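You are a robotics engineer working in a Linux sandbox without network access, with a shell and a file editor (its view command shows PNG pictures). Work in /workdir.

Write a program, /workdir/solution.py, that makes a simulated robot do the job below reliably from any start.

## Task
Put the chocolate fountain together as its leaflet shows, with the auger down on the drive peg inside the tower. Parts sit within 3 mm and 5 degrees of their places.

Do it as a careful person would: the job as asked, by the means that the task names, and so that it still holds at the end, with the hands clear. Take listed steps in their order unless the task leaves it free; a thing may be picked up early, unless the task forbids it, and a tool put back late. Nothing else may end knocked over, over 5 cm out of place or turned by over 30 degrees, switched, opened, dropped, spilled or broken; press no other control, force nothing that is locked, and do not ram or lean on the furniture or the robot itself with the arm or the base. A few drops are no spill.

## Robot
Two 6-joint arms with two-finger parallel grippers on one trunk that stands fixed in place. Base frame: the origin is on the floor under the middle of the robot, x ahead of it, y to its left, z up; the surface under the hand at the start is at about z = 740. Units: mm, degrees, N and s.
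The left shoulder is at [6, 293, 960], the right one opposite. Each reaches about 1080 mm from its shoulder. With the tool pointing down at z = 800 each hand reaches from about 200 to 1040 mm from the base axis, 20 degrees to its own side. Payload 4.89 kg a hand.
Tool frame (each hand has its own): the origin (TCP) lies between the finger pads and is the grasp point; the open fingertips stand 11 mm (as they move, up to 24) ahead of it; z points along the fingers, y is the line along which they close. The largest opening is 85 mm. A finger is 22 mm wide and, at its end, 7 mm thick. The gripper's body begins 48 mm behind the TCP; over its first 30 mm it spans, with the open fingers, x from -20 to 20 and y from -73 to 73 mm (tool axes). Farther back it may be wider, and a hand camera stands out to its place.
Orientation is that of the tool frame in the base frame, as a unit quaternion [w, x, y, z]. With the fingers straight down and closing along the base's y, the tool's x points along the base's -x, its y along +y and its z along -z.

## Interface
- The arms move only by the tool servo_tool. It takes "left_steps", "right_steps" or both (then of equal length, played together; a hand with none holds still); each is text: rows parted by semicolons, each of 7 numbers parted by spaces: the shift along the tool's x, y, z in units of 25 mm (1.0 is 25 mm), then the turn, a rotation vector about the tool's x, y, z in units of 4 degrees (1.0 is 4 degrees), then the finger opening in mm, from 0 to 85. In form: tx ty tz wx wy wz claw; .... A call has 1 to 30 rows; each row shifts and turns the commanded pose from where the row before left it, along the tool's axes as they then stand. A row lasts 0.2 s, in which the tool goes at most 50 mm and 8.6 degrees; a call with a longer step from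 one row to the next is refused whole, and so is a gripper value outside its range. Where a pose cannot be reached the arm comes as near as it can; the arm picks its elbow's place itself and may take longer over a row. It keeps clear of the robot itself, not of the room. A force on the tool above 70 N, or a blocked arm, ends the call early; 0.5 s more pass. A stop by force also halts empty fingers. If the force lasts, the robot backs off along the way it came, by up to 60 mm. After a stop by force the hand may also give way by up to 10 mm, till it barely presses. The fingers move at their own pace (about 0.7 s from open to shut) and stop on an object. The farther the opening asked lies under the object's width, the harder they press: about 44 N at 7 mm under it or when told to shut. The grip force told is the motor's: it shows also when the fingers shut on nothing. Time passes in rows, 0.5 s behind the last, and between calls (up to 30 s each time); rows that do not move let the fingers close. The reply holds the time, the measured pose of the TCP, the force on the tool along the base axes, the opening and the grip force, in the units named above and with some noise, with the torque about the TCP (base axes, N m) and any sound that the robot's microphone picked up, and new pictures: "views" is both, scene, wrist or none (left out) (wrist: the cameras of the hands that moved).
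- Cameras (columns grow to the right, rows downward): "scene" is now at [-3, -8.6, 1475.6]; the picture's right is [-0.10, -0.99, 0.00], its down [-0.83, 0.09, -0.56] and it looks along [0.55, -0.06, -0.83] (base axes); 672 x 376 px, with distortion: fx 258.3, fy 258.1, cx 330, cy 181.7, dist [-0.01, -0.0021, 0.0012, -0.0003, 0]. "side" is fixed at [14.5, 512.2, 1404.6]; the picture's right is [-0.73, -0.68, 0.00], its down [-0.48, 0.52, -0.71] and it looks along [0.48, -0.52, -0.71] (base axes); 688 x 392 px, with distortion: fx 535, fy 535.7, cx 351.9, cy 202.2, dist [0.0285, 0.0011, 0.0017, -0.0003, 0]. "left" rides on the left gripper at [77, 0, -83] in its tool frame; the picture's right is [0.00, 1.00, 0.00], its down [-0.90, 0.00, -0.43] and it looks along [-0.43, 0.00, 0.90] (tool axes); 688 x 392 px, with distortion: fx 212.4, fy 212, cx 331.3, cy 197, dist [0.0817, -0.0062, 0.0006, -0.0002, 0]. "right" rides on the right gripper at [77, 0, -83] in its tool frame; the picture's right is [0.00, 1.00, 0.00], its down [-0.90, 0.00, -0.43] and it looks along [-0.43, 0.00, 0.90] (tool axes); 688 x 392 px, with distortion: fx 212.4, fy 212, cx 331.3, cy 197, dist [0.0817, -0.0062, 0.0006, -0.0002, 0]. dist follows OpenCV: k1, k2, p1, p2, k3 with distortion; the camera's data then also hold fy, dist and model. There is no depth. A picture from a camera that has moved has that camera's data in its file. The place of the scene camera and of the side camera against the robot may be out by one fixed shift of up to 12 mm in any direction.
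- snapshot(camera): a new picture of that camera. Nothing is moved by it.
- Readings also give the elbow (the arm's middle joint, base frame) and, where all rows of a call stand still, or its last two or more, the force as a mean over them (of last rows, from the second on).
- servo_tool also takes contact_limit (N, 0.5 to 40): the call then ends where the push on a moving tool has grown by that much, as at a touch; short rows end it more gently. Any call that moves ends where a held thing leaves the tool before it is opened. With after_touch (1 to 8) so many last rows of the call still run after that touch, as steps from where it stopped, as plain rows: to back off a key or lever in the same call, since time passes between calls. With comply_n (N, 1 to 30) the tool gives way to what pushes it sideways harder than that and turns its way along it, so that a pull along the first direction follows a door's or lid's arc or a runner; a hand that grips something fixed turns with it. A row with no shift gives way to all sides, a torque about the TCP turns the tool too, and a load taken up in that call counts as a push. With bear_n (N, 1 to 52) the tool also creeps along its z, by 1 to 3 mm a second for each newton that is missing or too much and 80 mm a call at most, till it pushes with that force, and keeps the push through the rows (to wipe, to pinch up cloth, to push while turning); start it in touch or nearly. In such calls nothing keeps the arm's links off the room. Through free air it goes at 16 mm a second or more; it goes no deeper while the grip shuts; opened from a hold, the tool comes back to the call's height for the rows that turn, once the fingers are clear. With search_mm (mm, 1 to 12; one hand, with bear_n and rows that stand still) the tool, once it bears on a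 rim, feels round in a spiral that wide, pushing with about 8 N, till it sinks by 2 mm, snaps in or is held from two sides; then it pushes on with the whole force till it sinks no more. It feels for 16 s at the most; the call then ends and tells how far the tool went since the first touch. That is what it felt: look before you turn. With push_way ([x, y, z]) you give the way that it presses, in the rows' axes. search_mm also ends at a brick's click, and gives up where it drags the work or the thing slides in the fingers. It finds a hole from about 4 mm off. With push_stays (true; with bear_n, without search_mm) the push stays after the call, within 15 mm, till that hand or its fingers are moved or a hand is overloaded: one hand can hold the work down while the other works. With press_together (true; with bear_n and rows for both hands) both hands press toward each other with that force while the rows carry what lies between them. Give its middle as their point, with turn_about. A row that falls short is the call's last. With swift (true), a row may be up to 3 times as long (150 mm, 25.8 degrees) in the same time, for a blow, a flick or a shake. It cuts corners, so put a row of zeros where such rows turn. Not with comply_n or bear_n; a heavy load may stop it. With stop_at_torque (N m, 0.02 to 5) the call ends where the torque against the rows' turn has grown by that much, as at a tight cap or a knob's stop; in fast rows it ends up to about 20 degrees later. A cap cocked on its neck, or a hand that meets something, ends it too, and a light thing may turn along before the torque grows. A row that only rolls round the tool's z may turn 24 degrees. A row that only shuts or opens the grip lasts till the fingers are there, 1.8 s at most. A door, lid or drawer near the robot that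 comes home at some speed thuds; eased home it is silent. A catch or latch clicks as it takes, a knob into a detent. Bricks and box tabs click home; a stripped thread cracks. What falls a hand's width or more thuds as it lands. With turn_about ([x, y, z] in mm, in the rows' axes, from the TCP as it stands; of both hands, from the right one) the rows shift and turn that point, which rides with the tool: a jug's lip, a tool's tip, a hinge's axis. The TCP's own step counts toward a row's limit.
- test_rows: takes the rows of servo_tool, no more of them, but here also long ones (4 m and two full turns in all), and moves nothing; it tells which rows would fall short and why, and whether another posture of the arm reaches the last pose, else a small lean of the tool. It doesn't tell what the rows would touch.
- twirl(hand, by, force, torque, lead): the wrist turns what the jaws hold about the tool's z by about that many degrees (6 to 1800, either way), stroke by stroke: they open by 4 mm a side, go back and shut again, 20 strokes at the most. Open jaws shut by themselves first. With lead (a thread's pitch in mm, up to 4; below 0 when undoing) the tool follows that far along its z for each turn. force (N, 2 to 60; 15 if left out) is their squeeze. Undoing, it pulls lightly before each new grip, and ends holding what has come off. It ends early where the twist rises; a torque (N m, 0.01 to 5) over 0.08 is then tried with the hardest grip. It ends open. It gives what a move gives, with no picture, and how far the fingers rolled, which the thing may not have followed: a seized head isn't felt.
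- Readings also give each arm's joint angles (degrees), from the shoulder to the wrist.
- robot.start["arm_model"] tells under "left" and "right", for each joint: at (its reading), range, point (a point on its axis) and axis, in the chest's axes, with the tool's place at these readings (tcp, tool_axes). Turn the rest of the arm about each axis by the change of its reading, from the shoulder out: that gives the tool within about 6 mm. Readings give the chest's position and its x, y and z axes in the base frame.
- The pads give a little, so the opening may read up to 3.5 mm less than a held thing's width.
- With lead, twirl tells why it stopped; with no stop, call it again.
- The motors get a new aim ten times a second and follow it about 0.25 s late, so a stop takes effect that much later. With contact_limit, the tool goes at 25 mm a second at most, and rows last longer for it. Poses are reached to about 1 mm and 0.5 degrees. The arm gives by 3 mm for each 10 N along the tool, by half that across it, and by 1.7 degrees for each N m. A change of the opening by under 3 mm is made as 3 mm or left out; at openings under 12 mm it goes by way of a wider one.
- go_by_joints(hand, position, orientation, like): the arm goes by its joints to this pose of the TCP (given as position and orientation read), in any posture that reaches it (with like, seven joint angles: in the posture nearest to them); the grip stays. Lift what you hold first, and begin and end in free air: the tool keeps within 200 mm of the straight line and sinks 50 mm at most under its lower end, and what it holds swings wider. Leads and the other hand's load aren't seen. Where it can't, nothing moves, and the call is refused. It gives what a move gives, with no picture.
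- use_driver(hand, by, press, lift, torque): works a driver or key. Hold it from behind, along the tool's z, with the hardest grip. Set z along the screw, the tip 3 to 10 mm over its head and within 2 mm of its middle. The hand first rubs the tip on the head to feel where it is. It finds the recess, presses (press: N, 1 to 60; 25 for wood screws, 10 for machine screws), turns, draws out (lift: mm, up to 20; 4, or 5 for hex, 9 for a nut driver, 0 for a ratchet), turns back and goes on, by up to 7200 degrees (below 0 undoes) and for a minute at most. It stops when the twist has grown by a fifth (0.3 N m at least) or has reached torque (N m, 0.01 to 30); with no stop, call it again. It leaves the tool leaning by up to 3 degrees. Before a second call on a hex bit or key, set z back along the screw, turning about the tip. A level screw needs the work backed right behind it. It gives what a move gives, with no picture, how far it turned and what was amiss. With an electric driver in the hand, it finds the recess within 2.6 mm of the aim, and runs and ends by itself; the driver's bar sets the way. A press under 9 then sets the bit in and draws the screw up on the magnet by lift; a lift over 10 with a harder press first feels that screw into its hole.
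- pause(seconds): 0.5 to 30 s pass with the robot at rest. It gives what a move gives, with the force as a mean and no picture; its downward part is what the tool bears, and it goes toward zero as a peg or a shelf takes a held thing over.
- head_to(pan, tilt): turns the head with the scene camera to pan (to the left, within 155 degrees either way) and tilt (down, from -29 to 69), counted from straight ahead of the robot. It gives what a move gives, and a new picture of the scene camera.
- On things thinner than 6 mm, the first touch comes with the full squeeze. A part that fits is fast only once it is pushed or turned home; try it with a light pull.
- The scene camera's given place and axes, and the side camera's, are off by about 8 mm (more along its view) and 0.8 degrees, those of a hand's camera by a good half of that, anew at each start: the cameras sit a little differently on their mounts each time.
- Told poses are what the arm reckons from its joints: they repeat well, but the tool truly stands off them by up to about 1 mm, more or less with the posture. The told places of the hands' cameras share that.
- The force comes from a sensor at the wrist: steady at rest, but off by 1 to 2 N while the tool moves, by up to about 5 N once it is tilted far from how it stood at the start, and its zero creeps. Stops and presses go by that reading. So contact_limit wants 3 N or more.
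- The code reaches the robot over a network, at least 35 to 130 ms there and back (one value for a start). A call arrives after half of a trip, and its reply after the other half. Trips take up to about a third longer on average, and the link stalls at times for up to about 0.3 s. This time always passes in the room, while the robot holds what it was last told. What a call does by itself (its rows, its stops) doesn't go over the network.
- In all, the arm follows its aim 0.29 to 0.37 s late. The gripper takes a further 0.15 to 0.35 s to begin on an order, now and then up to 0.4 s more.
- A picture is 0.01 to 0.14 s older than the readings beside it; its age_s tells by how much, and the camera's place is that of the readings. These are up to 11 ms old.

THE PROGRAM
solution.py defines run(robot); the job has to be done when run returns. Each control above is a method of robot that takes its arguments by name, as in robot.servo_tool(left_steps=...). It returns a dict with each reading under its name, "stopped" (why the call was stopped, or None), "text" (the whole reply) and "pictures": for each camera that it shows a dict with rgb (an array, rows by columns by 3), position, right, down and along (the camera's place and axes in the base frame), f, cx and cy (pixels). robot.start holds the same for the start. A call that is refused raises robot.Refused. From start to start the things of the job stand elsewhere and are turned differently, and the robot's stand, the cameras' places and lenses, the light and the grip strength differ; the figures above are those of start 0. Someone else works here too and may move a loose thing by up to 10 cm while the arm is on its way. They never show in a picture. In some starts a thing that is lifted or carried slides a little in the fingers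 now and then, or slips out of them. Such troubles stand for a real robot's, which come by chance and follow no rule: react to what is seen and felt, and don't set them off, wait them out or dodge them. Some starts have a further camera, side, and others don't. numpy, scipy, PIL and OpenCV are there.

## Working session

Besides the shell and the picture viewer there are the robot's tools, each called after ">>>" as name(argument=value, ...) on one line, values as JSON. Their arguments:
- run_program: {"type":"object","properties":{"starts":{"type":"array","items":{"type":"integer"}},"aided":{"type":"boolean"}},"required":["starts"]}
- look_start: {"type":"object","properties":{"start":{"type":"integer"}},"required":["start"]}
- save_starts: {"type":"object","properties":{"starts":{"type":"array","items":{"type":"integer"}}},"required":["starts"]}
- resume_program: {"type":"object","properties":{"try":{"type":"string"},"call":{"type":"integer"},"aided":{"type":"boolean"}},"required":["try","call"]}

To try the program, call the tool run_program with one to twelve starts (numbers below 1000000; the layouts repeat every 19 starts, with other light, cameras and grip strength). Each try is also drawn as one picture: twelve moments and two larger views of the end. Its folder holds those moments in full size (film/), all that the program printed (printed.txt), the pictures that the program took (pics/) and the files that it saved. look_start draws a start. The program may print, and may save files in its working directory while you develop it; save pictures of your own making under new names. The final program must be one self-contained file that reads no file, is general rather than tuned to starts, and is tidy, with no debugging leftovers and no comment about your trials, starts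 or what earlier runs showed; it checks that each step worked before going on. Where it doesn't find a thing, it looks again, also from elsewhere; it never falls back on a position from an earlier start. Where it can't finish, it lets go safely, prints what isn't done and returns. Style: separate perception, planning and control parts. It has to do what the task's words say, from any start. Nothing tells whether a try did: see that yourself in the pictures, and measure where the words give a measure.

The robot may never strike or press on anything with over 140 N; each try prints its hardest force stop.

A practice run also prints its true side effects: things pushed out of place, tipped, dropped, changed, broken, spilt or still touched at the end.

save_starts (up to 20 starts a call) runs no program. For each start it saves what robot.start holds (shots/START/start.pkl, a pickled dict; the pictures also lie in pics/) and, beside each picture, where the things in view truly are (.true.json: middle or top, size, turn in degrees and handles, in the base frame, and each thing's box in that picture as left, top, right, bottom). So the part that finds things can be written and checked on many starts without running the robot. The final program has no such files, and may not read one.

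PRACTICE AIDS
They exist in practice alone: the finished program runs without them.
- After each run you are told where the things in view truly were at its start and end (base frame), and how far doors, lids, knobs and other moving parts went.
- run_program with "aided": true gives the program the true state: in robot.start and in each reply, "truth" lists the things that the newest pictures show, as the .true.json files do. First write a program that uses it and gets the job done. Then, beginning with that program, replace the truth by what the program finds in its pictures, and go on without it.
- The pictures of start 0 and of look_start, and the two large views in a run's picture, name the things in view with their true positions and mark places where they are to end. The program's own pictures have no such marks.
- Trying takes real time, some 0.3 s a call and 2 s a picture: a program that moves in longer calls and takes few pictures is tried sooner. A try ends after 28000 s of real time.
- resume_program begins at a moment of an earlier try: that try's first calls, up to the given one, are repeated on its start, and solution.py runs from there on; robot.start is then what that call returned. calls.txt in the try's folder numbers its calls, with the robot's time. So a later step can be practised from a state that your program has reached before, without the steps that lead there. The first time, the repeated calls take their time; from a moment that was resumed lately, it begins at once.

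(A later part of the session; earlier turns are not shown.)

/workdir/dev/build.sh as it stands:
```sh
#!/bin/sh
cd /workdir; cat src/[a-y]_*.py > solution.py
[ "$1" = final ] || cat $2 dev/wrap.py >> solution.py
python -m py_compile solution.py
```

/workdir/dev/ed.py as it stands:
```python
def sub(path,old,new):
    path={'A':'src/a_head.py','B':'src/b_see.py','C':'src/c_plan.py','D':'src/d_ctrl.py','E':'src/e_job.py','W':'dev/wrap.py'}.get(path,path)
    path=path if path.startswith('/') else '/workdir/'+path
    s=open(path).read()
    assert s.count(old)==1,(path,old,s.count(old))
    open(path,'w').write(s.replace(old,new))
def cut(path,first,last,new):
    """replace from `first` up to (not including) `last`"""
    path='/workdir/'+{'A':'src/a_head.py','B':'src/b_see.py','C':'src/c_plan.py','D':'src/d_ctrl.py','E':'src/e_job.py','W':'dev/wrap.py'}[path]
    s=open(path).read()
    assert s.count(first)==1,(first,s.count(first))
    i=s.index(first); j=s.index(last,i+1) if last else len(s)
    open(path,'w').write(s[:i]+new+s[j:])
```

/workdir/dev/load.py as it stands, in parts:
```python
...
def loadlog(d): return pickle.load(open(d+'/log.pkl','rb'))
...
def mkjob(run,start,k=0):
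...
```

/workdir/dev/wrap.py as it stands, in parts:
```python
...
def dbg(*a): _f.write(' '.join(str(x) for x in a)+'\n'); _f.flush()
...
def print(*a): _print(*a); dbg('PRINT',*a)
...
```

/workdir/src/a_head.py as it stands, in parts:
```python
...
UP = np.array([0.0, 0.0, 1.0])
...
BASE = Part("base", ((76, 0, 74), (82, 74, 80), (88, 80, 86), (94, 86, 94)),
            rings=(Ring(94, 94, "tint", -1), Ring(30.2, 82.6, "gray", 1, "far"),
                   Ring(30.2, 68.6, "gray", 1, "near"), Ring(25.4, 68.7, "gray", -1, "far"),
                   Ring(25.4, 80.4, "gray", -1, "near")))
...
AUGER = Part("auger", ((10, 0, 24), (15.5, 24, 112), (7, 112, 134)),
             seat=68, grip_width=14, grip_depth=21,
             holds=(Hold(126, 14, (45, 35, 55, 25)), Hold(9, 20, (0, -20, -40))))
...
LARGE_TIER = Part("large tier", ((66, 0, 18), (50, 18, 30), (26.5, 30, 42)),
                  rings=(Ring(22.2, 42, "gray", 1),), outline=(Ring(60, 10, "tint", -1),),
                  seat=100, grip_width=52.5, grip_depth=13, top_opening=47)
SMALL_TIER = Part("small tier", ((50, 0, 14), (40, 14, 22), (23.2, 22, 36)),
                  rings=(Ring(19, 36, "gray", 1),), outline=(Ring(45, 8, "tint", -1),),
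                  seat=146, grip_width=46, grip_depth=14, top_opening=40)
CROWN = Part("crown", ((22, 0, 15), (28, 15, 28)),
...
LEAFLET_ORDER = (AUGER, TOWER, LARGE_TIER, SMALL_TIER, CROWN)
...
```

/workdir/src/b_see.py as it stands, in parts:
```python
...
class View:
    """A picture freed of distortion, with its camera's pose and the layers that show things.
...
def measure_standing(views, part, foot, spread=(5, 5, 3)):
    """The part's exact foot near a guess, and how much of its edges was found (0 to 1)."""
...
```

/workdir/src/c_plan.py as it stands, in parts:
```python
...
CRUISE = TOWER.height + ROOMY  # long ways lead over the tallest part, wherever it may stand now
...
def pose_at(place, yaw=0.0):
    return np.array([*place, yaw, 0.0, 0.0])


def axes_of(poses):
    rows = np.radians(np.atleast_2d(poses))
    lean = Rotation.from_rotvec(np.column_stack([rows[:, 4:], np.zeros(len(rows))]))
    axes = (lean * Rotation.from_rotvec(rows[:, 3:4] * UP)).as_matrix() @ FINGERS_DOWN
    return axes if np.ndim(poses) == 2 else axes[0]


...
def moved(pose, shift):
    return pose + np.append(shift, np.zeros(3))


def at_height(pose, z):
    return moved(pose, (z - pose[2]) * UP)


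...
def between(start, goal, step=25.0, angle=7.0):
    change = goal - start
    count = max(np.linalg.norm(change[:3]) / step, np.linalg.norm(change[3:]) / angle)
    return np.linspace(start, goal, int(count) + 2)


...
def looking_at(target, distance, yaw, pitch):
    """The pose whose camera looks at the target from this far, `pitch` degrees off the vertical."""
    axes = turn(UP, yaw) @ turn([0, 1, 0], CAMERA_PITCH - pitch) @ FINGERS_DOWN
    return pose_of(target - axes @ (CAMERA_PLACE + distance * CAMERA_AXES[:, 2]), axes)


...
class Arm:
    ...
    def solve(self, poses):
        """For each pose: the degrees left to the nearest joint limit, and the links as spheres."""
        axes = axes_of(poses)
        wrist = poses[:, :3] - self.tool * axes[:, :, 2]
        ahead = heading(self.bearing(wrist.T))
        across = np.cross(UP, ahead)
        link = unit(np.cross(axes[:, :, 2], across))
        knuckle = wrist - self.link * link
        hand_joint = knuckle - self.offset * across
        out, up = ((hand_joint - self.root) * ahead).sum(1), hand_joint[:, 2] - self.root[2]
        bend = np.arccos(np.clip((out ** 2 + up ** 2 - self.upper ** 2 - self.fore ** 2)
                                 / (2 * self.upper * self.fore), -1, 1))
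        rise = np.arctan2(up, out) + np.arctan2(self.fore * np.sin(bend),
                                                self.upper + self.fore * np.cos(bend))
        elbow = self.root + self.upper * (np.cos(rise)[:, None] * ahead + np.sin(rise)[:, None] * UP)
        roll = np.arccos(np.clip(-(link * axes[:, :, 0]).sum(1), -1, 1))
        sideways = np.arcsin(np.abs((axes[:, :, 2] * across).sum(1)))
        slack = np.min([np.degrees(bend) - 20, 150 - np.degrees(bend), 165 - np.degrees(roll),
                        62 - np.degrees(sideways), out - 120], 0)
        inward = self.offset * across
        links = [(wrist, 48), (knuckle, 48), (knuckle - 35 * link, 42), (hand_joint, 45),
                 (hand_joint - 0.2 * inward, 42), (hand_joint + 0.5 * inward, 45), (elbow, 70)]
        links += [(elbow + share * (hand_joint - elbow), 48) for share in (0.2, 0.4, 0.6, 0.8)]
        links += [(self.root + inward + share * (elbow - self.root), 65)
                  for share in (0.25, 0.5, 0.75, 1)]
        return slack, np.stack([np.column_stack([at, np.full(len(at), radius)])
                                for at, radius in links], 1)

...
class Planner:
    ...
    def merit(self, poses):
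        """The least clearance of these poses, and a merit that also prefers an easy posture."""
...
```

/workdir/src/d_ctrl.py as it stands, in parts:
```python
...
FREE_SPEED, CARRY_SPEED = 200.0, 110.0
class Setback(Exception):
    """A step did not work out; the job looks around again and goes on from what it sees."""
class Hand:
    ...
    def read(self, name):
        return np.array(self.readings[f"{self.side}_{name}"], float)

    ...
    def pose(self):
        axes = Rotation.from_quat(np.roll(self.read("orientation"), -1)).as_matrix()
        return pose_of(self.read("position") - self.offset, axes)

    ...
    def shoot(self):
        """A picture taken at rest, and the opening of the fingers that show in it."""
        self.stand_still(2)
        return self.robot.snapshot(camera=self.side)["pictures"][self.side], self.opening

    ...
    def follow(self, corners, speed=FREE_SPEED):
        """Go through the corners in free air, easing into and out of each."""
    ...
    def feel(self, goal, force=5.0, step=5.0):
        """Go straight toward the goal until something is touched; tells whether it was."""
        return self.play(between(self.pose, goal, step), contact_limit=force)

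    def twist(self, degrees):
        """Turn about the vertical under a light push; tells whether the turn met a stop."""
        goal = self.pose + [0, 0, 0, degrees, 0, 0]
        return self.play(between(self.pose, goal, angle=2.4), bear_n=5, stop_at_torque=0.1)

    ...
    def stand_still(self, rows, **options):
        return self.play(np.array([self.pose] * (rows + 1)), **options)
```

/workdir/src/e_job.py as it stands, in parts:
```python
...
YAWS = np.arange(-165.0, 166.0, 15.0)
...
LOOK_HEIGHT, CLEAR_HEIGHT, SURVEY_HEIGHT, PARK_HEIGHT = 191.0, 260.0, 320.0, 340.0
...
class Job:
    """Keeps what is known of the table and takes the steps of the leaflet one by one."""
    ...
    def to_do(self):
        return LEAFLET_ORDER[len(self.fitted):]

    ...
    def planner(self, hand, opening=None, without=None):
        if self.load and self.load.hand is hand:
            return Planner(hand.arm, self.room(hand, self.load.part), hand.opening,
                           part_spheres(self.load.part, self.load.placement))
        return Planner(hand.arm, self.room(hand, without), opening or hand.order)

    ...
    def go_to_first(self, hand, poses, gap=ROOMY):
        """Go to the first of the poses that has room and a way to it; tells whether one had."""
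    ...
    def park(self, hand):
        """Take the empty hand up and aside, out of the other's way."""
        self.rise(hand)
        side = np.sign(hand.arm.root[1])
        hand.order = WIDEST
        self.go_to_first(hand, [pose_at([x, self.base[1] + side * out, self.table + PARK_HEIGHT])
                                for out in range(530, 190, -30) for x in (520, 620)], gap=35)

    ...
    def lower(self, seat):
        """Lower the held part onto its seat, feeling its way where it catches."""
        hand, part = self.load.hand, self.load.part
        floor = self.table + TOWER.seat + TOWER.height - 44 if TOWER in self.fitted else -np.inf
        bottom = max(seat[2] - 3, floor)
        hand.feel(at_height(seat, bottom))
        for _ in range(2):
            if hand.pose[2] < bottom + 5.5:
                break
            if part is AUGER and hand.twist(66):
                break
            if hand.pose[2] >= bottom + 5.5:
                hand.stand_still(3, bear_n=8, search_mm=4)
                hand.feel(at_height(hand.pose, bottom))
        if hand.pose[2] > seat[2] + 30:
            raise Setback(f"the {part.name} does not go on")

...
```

View /workdir/runs/013_start110/film.png

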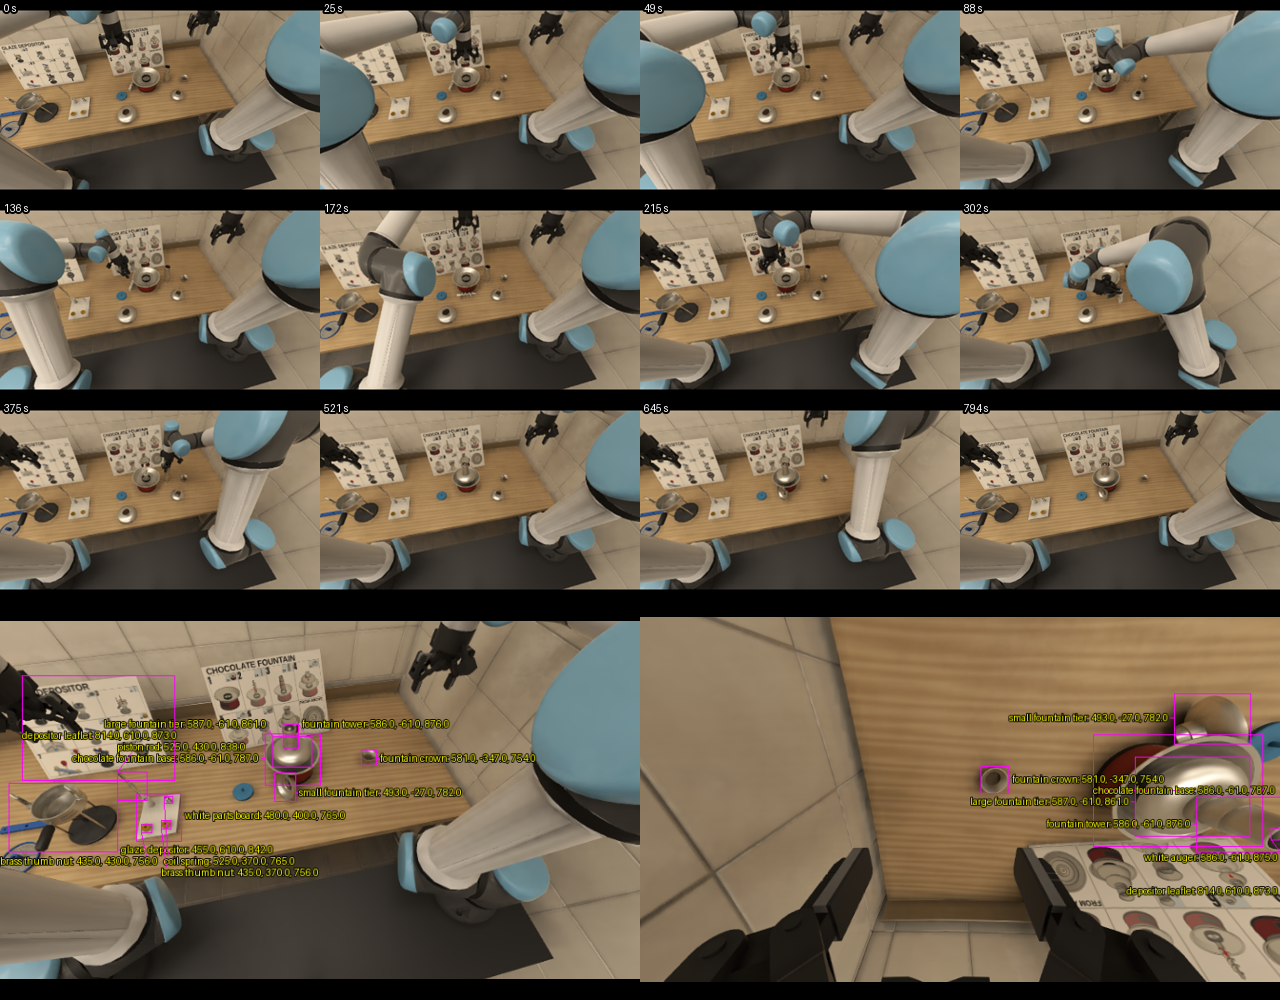

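```bash
cd /workdir; cat > dev/seat.py <<'E'
import sys,re,glob
for d in sorted(glob.glob('/workdir/runs/%s*'%sys.argv[1])):
    out=[];cur=None
    for l in open(d+'/dbg.txt'):
        m=re.match(r'\d+ t (\S+) (\S+) (\w) .*?\[([-\d.]+), ([-\d.]+), ([-\d.]+)\] w (\S+) F \[(\S+), (\S+), (\S+)\]',l)
        if m:
            t,tag,h,x,y,z,w,fx,fy,fz=m.groups()
            if 'clasp' in tag: cur=['%s%s@%s f%s'%(h,w,z,fz)]; out.append(cur); t0=float(t)
            elif cur is not None and 'lower' in tag and ('stopped' in l or 'feel' not in tag): cur.append(('T' if 'twist' in tag else 'S' if 'search' in l else '')+z)
        if 'RESULT feel_top' in l and cur is not None: cur.append('e'+l.split()[-1])
        if 'slipped' in l and cur is not None: cur.append('SLIP %.1fs z%s'%(float(t)-t0,z))
    print(d.split('_')[-1],' | '.join(' '.join(c) for c in out))
E
python dev/seat.py 013; python - <<'E'
import pickle
for s in (100,104,105,107,108,110):
    log=pickle.load(open('/workdir/runs/013_start%d/log.pkl'%s,'rb'))
    print(s,[(round(l['state'][l['cam']+'_grip_width']),l['state'][l['cam']+'_gripper_force']) for l in log if 'bring_over' in l['tag']])
E
```

```text
start100 l26.2@785.7 f0.1 | l14.1@768.0 f-1.6 | l13.4@877.2 f-0.4 945.1 e-0.22 | r37.8@865.4 f1.3 933.5 e1.00 | l52.5@789.8 f0.0 e0.26 | r46.4@783.9 f3.8 930.1 e0.77 | r54.7@765.8 f0.6 957.9 e0.71
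start101 l14.0@886.3 f1.1 957.4 T944.3 e-0.34 | r37.5@865.0 f0.5 933.2 e0.70 | l52.4@788.5 f2.3 e-0.26 | r46.0@783.9 f0.7 929.9 e0.67 | r55.7@766.0 f0.2 958.0 e0.92
start102 r14.0@875.3 f-0.1 956.1 T943.2 e0.76 | r38.0@863.3 f0.5 931.1 e1.07 | l52.5@788.8 f0.8 e0.33 | r46.0@783.3 f3.7 929.3 e1.04 | r55.2@764.4 f-0.1 956.4 e0.89
start103 r14.0@882.5 f0.5 963.7 T951.1 e0.78 | r38.0@863.3 f0.5 931.4 e0.99 | l52.0@789.4 f-0.5 e-0.23 | r46.4@783.2 f1.1 929.3 e0.86 | r55.3@764.5 f-0.1 956.4 e0.81
start104 l13.6@876.4 f0.2 SLIP 4.0s z1043.0 | l26.9@782.7 f0.4 | l13.9@769.0 f-0.9 | r13.9@877.2 f0.8 957.8 T950.6 e0.44 | r37.6@863.6 f0.8 937.3 S936.6 936.6 S936.2 936.3 e0.75 | l52.0@789.6 f2.4 e0.58 | r46.1@783.4 f1.3 935.2 S934.7 934.6 S934.0 934.2 e20.02
start105 l14.0@877.0 f0.6 959.1 T948.9 e0.18 | l37.4@864.8 f0.3 932.7 e0.29 | l52.5@789.5 f0.7 SLIP 3.1s z1005.2 | l52.1@788.2 f0.4 e0.37 | r45.8@783.4 f4.0 935.2 S932.5 931.9 S930.0 930.1 e19.97
start106 r14.0@877.3 f0.7 945.5 e0.15 | r37.6@863.8 f0.3 931.6 e0.56 | l52.4@790.0 f1.2 e0.48 | r46.0@783.7 f3.9 929.4 e0.44 | r54.0@765.5 f0.1 957.4 e0.88
start107 r13.7@876.0 f1.4 962.5 T954.5 e0.84 | r38.1@863.5 f0.9 931.6 e1.05 | l51.5@788.5 f0.1 e0.31 | r45.9@783.7 f4.5 930.0 e20.53
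start108 l14.0@769.1 f1.2 | l14.0@877.5 f0.5 958.2 T948.1 e-0.18 | r38.0@863.2 f0.2 930.8 e1.34 | l51.5@789.6 f1.0 e0.21 | r46.3@783.1 f5.8 SLIP 1.6s z862.0 | r46.0@783.2 f5.2 SLIP 2.1s z916.7 | r45.5@783.2 f2.7 935.2 S933.7 933.5 S932.8 932.5 e1.21 | r53.6@764.4 f0.0 956.4 e1.16
start109 l13.9@877.7 f0.1 945.6 e-0.13 | r37.5@863.8 f0.2 931.7 e0.57 | l51.5@790.4 f-0.9 e0.06 | r46.5@783.2 f2.6 929.4 e0.44 | r55.2@766.1 f-1.0 957.8 e0.39
start110 l26.8@783.9 f1.4 SLIP 9.7s z885.0 | r26.8@774.5 f-0.3 | r14.0@768.1 f0.6 | r14.0@875.8 f0.0 956.7 T943.7 e0.26 | r38.0@863.9 f0.1 931.6 e0.67 | l52.5@790.0 f-0.1 e-0.11 | r45.5@783.3 f4.1 SLIP 2.9s z996.9 | r45.5@783.4 f1.3 SLIP 4.2s z1017.4 | r45.5@783.1 f2.1 SLIP 4.3s z1019.9
start111 l14.1@876.5 f0.4 e-0.19 | r37.7@865.7 f0.4 933.8 e0.45 | r52.2@790.0 f0.5 | r52.2@789.5 f0.3 | r52.2@790.3 f2.1 | r52.2@789.5 f0.0 | r52.2@789.3 f0.4 e0.33 | r46.2@783.8 f-0.3 930.2 e0.33 | r53.6@767.3 f0.4 959.5 e0.67
100 [(13, 30.2), (38, 29.7), (52, 30.1), (46, 29.0), (55, 29.5)]
104 [(14, 42.6), (14, 42.5), (37, 42.2), (52, 42.4), (46, 41.2)]
105 [(14, 22.0), (37, 22.0), (52, 21.8), (46, 21.2)]
107 [(14, 29.8), (38, 29.5), (52, 30.2), (46, 29.2)]
108 [(14, 29.1), (38, 29.3), (51, 28.7), (46, 29.4), (54, 29.7)]
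110 [(14, 24.0), (38, 23.5), (52, 23.4)]
```

```bash
cd /workdir; cat dev/mont.py; cat > /tmp/v1.py <<'E'
import pickle,numpy as np,cv2
rows=[]
for s in (107,104,105,108,110):
    log=pickle.load(open('/workdir/runs/013_start%d/log.pkl'%s,'rb'))
    ims=[]
    for w in (52,46):
        ls=[l for l in log if 'bring_over' in l['tag'] and abs(l['state'][l['cam']+'_grip_width']-w)<2]
        if ls:
            l=ls[-1]; p=l['pic']; cx=int(p['cx']);cy=int(p['cy']); im=cv2.resize(np.array(p['rgb'])[cy-80:cy+130,cx-130:cx+130],None,fx=1,fy=1)
            c=np.hypot(p['f'],0); cv2.putText(im,'%d f%.0f'%(s,c),(2,12),0,0.45,(255,255,0),1)
        else: im=np.zeros((210,260,3),np.uint8)
        ims.append(im)
    rows.append(np.vstack(ims))
cv2.imwrite('/tmp/v.png',np.hstack(rows)[...,::-1])
E
python /tmp/v1.py
```

```text
import sys,cv2,numpy as np,glob
def mont(files,out,cols=2,scale=1,crop=None):
    ims=[]
    for f in files:
        im=cv2.imread(f) if isinstance(f,str) else f
        if crop: im=im[crop[1]:crop[3],crop[0]:crop[2]]
        im=cv2.resize(im,None,fx=scale,fy=scale,interpolation=cv2.INTER_CUBIC)
        if isinstance(f,str): cv2.putText(im,f.split('/')[-1],(5,15),0,0.5,(0,255,255),1)
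        ims.append(im)
    H=max(i.shape[0] for i in ims);W=max(i.shape[1] for i in ims)
    ims=[cv2.copyMakeBorder(i,0,H-i.shape[0],0,W-i.shape[1],0) for i in ims]
    while len(ims)%cols: ims.append(ims[0]*0)
    cv2.imwrite(out,np.vstack([np.hstack(ims[j:j+cols]) for j in range(0,len(ims),cols)]))
if __name__=='__main__':
    mont(sys.argv[4:],sys.argv[1],int(sys.argv[2]),float(sys.argv[3]))
```

View /tmp/v.png

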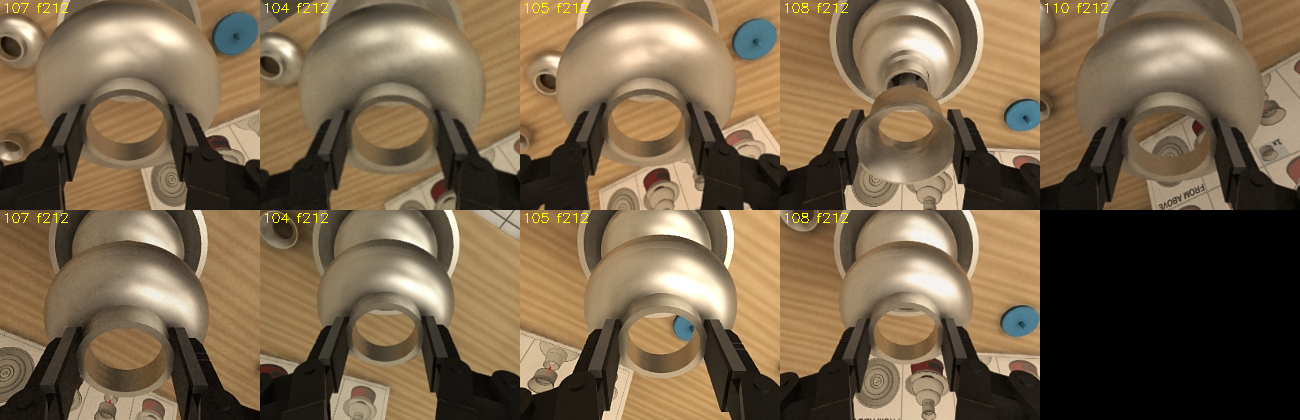

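```bash
cd /workdir; cat > /tmp/v2.py <<'E'
exec(open('dev/load.py').read())
for s in range(100,112):
    run='013_start%d'%s
    j=mkjob(run,s,0); log=loadlog('runs/'+run); out=[]
    for l in log:
        if 'bring_over' not in l['tag']: continue
        h=j.hands[l['cam']=='right']; w=l['state'][l['cam']+'_grip_width']
        h.readings.update(l['state'])
        v=View(l['pic'],None,h.mount,h.offset)
        best=None
        for part in LEAFLET_ORDER[1:]:
            if abs(part.grip_width-w)<2.5:
                g=h.pose[:3]-part.grip_height*UP
                for dz in (0,-6):
                    f,sh=measure_standing([v],part,g+dz*UP,(5,5,8))
                    if best is None or sh>best[0]: best=(sh,part.name,(f-g)@axes_of(h.pose))
        if best: out.append('%s %.1f [%.1f %.1f %.1f]'%(best[1][:5],best[0],*best[2]))
    print(s,' | '.join(out))
E
python /tmp/v2.py
```

```text
100 tower 1.0 [0.5 1.1 1.8] | large 0.6 [8.5 -0.3 -6.4] | small 0.5 [-12.5 0.9 12.0] | crown 0.6 [-2.8 1.7 4.4]
101 tower 1.0 [-0.5 2.2 1.9] | large 0.6 [7.6 -0.0 -6.7] | small 0.5 [8.6 2.2 -7.0] | crown 0.6 [-1.8 2.7 4.2]
102 tower 1.0 [0.9 -0.1 0.3] | large 0.5 [9.2 0.6 -7.7] | small 0.5 [-2.6 -0.1 3.7] | crown 0.7 [-2.1 0.8 3.6]
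103 tower 1.0 [0.3 -0.3 0.4] | large 0.6 [7.6 -0.2 -6.3] | small 0.6 [-2.1 -0.5 3.8] | crown 0.6 [-2.1 0.2 3.5]
104 tower 1.0 [0.1 0.8 5.3] | large 0.6 [7.5 -0.7 -5.4] | small 0.5 [-9.4 0.4 15.9]
105 tower 0.8 [-0.1 0.2 1.2] | large 0.6 [7.2 0.3 -7.6] | small 0.5 [-0.2 1.1 6.6]
106 tower 1.0 [-0.3 1.5 0.2] | large 0.6 [8.6 -1.3 -5.4] | small 0.5 [-3.5 1.3 3.8] | crown 0.6 [-0.9 2.7 2.3]
107 tower 1.0 [-0.1 1.7 -0.3] | large 0.6 [7.6 -0.4 -6.5] | small 0.6 [-4.4 1.1 3.1]
108 tower 1.0 [-0.4 -1.1 -0.0] | large 0.5 [-3.9 -0.9 10.7] | small 0.5 [0.8 -0.7 6.8] | crown 0.5 [-2.1 -0.8 2.6]
109 tower 1.0 [0.7 -1.7 0.1] | large 0.6 [8.6 -0.3 -4.7] | small 0.5 [-3.1 -1.4 4.3] | crown 0.6 [-0.8 -0.8 3.9]
110 tower 1.0 [-0.0 -1.9 0.7] | large 0.5 [8.1 -0.3 -5.7]
111 tower 1.0 [1.0 0.1 1.2] | crown 0.6 [-4.7 0.8 14.9] | small 0.5 [0.2 -0.0 0.3] | crown 0.6 [-0.2 0.2 2.7]
```

```bash
cd /workdir; cat > /tmp/e2.py <<'E'
exec(open('/workdir/dev/ed.py').read())
sub('A','top_opening=47)','top_opening=49.5)')
sub('A','top_opening=40)','top_opening=43.5)')
E
python /tmp/e2.py; cat > /tmp/a2.py <<'E'
exec(open('dev/load.py').read())
j=mkjob('013_start111',111,1)
print(j.base,j.fitted and [p.name for p in j.fitted]); part=LARGE_TIER; foot=j.loose[part].foot
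print(j.robot.start['arm_model']['left']['range'])
for h in j.hands:
    print(h.side,h.pose,h.arm.root,h.arm.offset)
    p=j.planner(h,85,part)
    for yaw in YAWS[::2]:
        poses=between(pose_at(foot+part.grip_height*UP,yaw),pose_at(foot+LOOK_HEIGHT*UP,yaw),35)
        print(yaw,np.round(p.merit(poses),1),h.arm.solve(poses)[0].round(), h.arm.solve(at_height(poses[0],1030)[None])[0].round())
E
python /tmp/a2.py; grep -h "clasp" runs/00[1-7]*start16/dbg.txt | head
```

```text
[386.56  16.3  739.77] ['auger', 'tower']
[[-170.0, 170.0], [-95.0, 112.0], [0.0, 0.0], [2.0, 164.0], [-66.0, 273.0], [-170.0, 170.0], [-175.0, 175.0]]
left [ 516.9   547.5  1078.7     0.23   -0.23   -0.23] [ 60.  420.1 959.9] -134.02491
-165.0 [-inf -inf] [-4. -2. -0.  3.  6.  9.] [10.]
-135.0 [-inf -inf] [-4. -2. -0.  3.  6.  9.] [21.]
-105.0 [-inf -inf] [-4. -2. -0.  3.  6.  9.] [21.]
-75.0 [-inf -inf] [-4. -2. -0.  3.  6.  9.] [21.]
-45.0 [-inf -inf] [-4. -2. -0.  3.  6.  9.] [21.]
-15.0 [-inf -inf] [-4. -2. -0.  3.  6.  9.] [21.]
15.0 [-inf -inf] [-4. -2. -0.  3.  6.  9.] [21.]
45.0 [-inf -inf] [-4. -2. -0.  3.  6.  9.] [21.]
75.0 [-inf -inf] [-4. -2. -0.  3.  6.  9.] [21.]
105.0 [-inf -inf] [-4. -2. -0.  3.  6.  9.] [21.]
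135.0 [-inf -inf] [-4. -2. -0.  3.  6.  9.] [20.]
165.0 [-inf -inf] [-10. -10. -10. -10. -10. -10.] [-10.]
right [ 520.61 -393.76 1081.23    0.      0.     -0.  ] [  60.  -419.9  959.9] 133.98870000000002
-165.0 [ 8.6 -2.6] [29. 29. 29. 29. 29. 29.] [29.]
-135.0 [-inf -inf] [-1. -1. -1. -1. -1. -1.] [-1.]
-105.0 [  3.3 -10.2] [1. 1. 1. 1. 1. 1.] [1.]
-75.0 [13.1  5.5] [31. 31. 31. 31. 31. 31.] [31.]
-45.0 [-18.5 -24.9] [61. 61. 61. 61. 61. 59.] [50.]
-15.0 [-31.7 -36.9] [62. 62. 62. 62. 61. 59.] [50.]
15.0 [-11.4 -15.4] [62. 62. 62. 62. 61. 59.] [50.]
45.0 [9.6 6.8] [62. 62. 62. 62. 61. 59.] [50.]
75.0 [3.3 0.4] [62. 62. 62. 62. 61. 59.] [50.]
105.0 [13.1  9. ] [62. 62. 62. 62. 61. 59.] [50.]
135.0 [ 5.3 -0. ] [62. 62. 62. 62. 61. 59.] [50.]
165.0 [-0.7 -7.2] [59. 59. 59. 59. 59. 59.] [50.]
```

```bash
cd /workdir; cat > /tmp/e3.py <<'E'
exec(open('/workdir/dev/ed.py').read())
sub('C','150 - np.degrees(bend)','158 - np.degrees(bend)')
cut('E','        hand.feel(at_height(seat, bottom))','        if hand.pose[2] > seat[2] + 30','''        caught = max(bottom, seat[2]) + 8  # from lower than this the part is left to slide home
        hand.feel(at_height(seat, bottom))
        for _ in range(2):
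            if hand.pose[2] > caught and part is AUGER and hand.twist(66):
                break
            if hand.pose[2] > caught:
                hand.stand_still(3, bear_n=8, search_mm=4)
                hand.feel(at_height(hand.pose, bottom))
''')
E
python /tmp/e3.py
cat > dev/drop.py <<'E'

# ---- experiment: drop one kind of part on purpose near the fountain until it is not found any more
import os as _os, random as _rd
_rd.seed(_os.urandom(8))
_victim=_rd.choice(VICTIMS)
class _End(Exception): pass
_bo=Job.bring_over
_drops=[0]
def _bring(s):
    hand,part,(held,_),_=s.load
    if part.name!=_victim: return _bo(s)
    if _drops[0]>=5: raise _End()
    _drops[0]+=1
    hover=max(e.seat+e.height for e in [BASE]+s.fitted)+32
    z=s.table+max(hover,CRUISE)+held[2]
    p=at_height(hand.pose,z); hand.follow([p],CARRY_SPEED)
    way=(s.base-p[:3])*[1,1,0]; L=np.linalg.norm(way); way/=L
    d=_rd.uniform(0,94+part.radius)
    n=max(int((L-d)/22),3)
    poses=np.array([moved(p,way*min(L,(L-d)*k/n)) for k in range(n+3)])
    axes=axes_of(p); sh=np.diff(poses[:,:3],axis=0)@axes/25
    rows=['%.4f %.4f %.4f 0 0 0 %d'%(*v,0 if k<n-2 else min(85,part.grip_width+25)) for k,v in enumerate(sh)]
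    hand.readings.update(s.robot.servo_tool(**{hand.side+'_steps':'; '.join(rows)}))
    hand.holding=False; hand.order=min(85,part.grip_width+25)
    s.robot.pause(seconds=3)
    r=s.robot.snapshot(camera='scene')
    dbg('DROP',part.name,'d=%.0f'%d,[(np.array(t['middle'])-s.base).round() for t in r.get('truth',[]) if part.name.split()[0] in t['name']])
    raise Setback('dropped on purpose')
Job.bring_over=_bring
_sv=Job.survey
def _survey(s,shift):
    _sv(s,shift)
    if _drops[0] and (s.to_do[0] not in s.loose or _drops[0]>=5):
        raise _End()
Job.survey=_survey
_jr=Job.run
def _jrun(s):
    try: _jr(s)
    except _End:
        dbg('ENDCALL',s.robot.n)
        for h in s.hands:
            for yaw in (0,70,-70):
                if s.go_to_first(h,[looking_at(s.base+80*UP,dist,yaw+e,25) for dist in (300,350,400) for e in (0,35,-35)]): h.shoot()
            s.park(h)
Job.run=_jrun
E
(echo "VICTIMS=['small tier','small tier','auger','auger','small tier','large tier','tower','crown']"; cat dev/drop.py) > /tmp/drop1.py; dev/build.sh dev /tmp/drop1.py; python - <<'E'
import json,glob
print(open(glob.glob('/workdir/shots/0/pics/*scene*.true.json')[0]).read()[:500])
E
```

```text
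{"time_s": 0.0, "things": [{"name": "chocolate fountain base", "centre": [467.0, 13.0, 787.0], "size": [188.0, 188.0, 94.0], "yaw": -88.0, "tilt": 0, "foot_top_z": [740.0, 834.0], "box": [276, 143, 339, 202]}, {"name": "white auger", "centre": [480.0, 171.0, 807.0], "size": [31.0, 31.0, 134.0], "yaw": 154.0, "tilt": 0, "foot_top_z": [740.0, 874.0], "box": [249, 158, 265, 187]}, {"name": "fountain tower", "centre": [638.0, -244.0, 808.0], "size": [50.0, 50.0, 136.0], "yaw": 98.0, "tilt": 0, "foot
```

```bash
cd /workdir; sed -i "s/\[(np.array(t\['middle'\])-s.base).round() for t in/[((np.array(t['centre'])-s.base).round(),t['tilt']) for t in/" dev/drop.py; (echo "VICTIMS=['small tier','small tier','auger','auger','small tier','large tier','tower','crown']"; cat dev/drop.py) > /tmp/drop1.py; dev/build.sh dev /tmp/drop1.py
```

```text
(no output)
```

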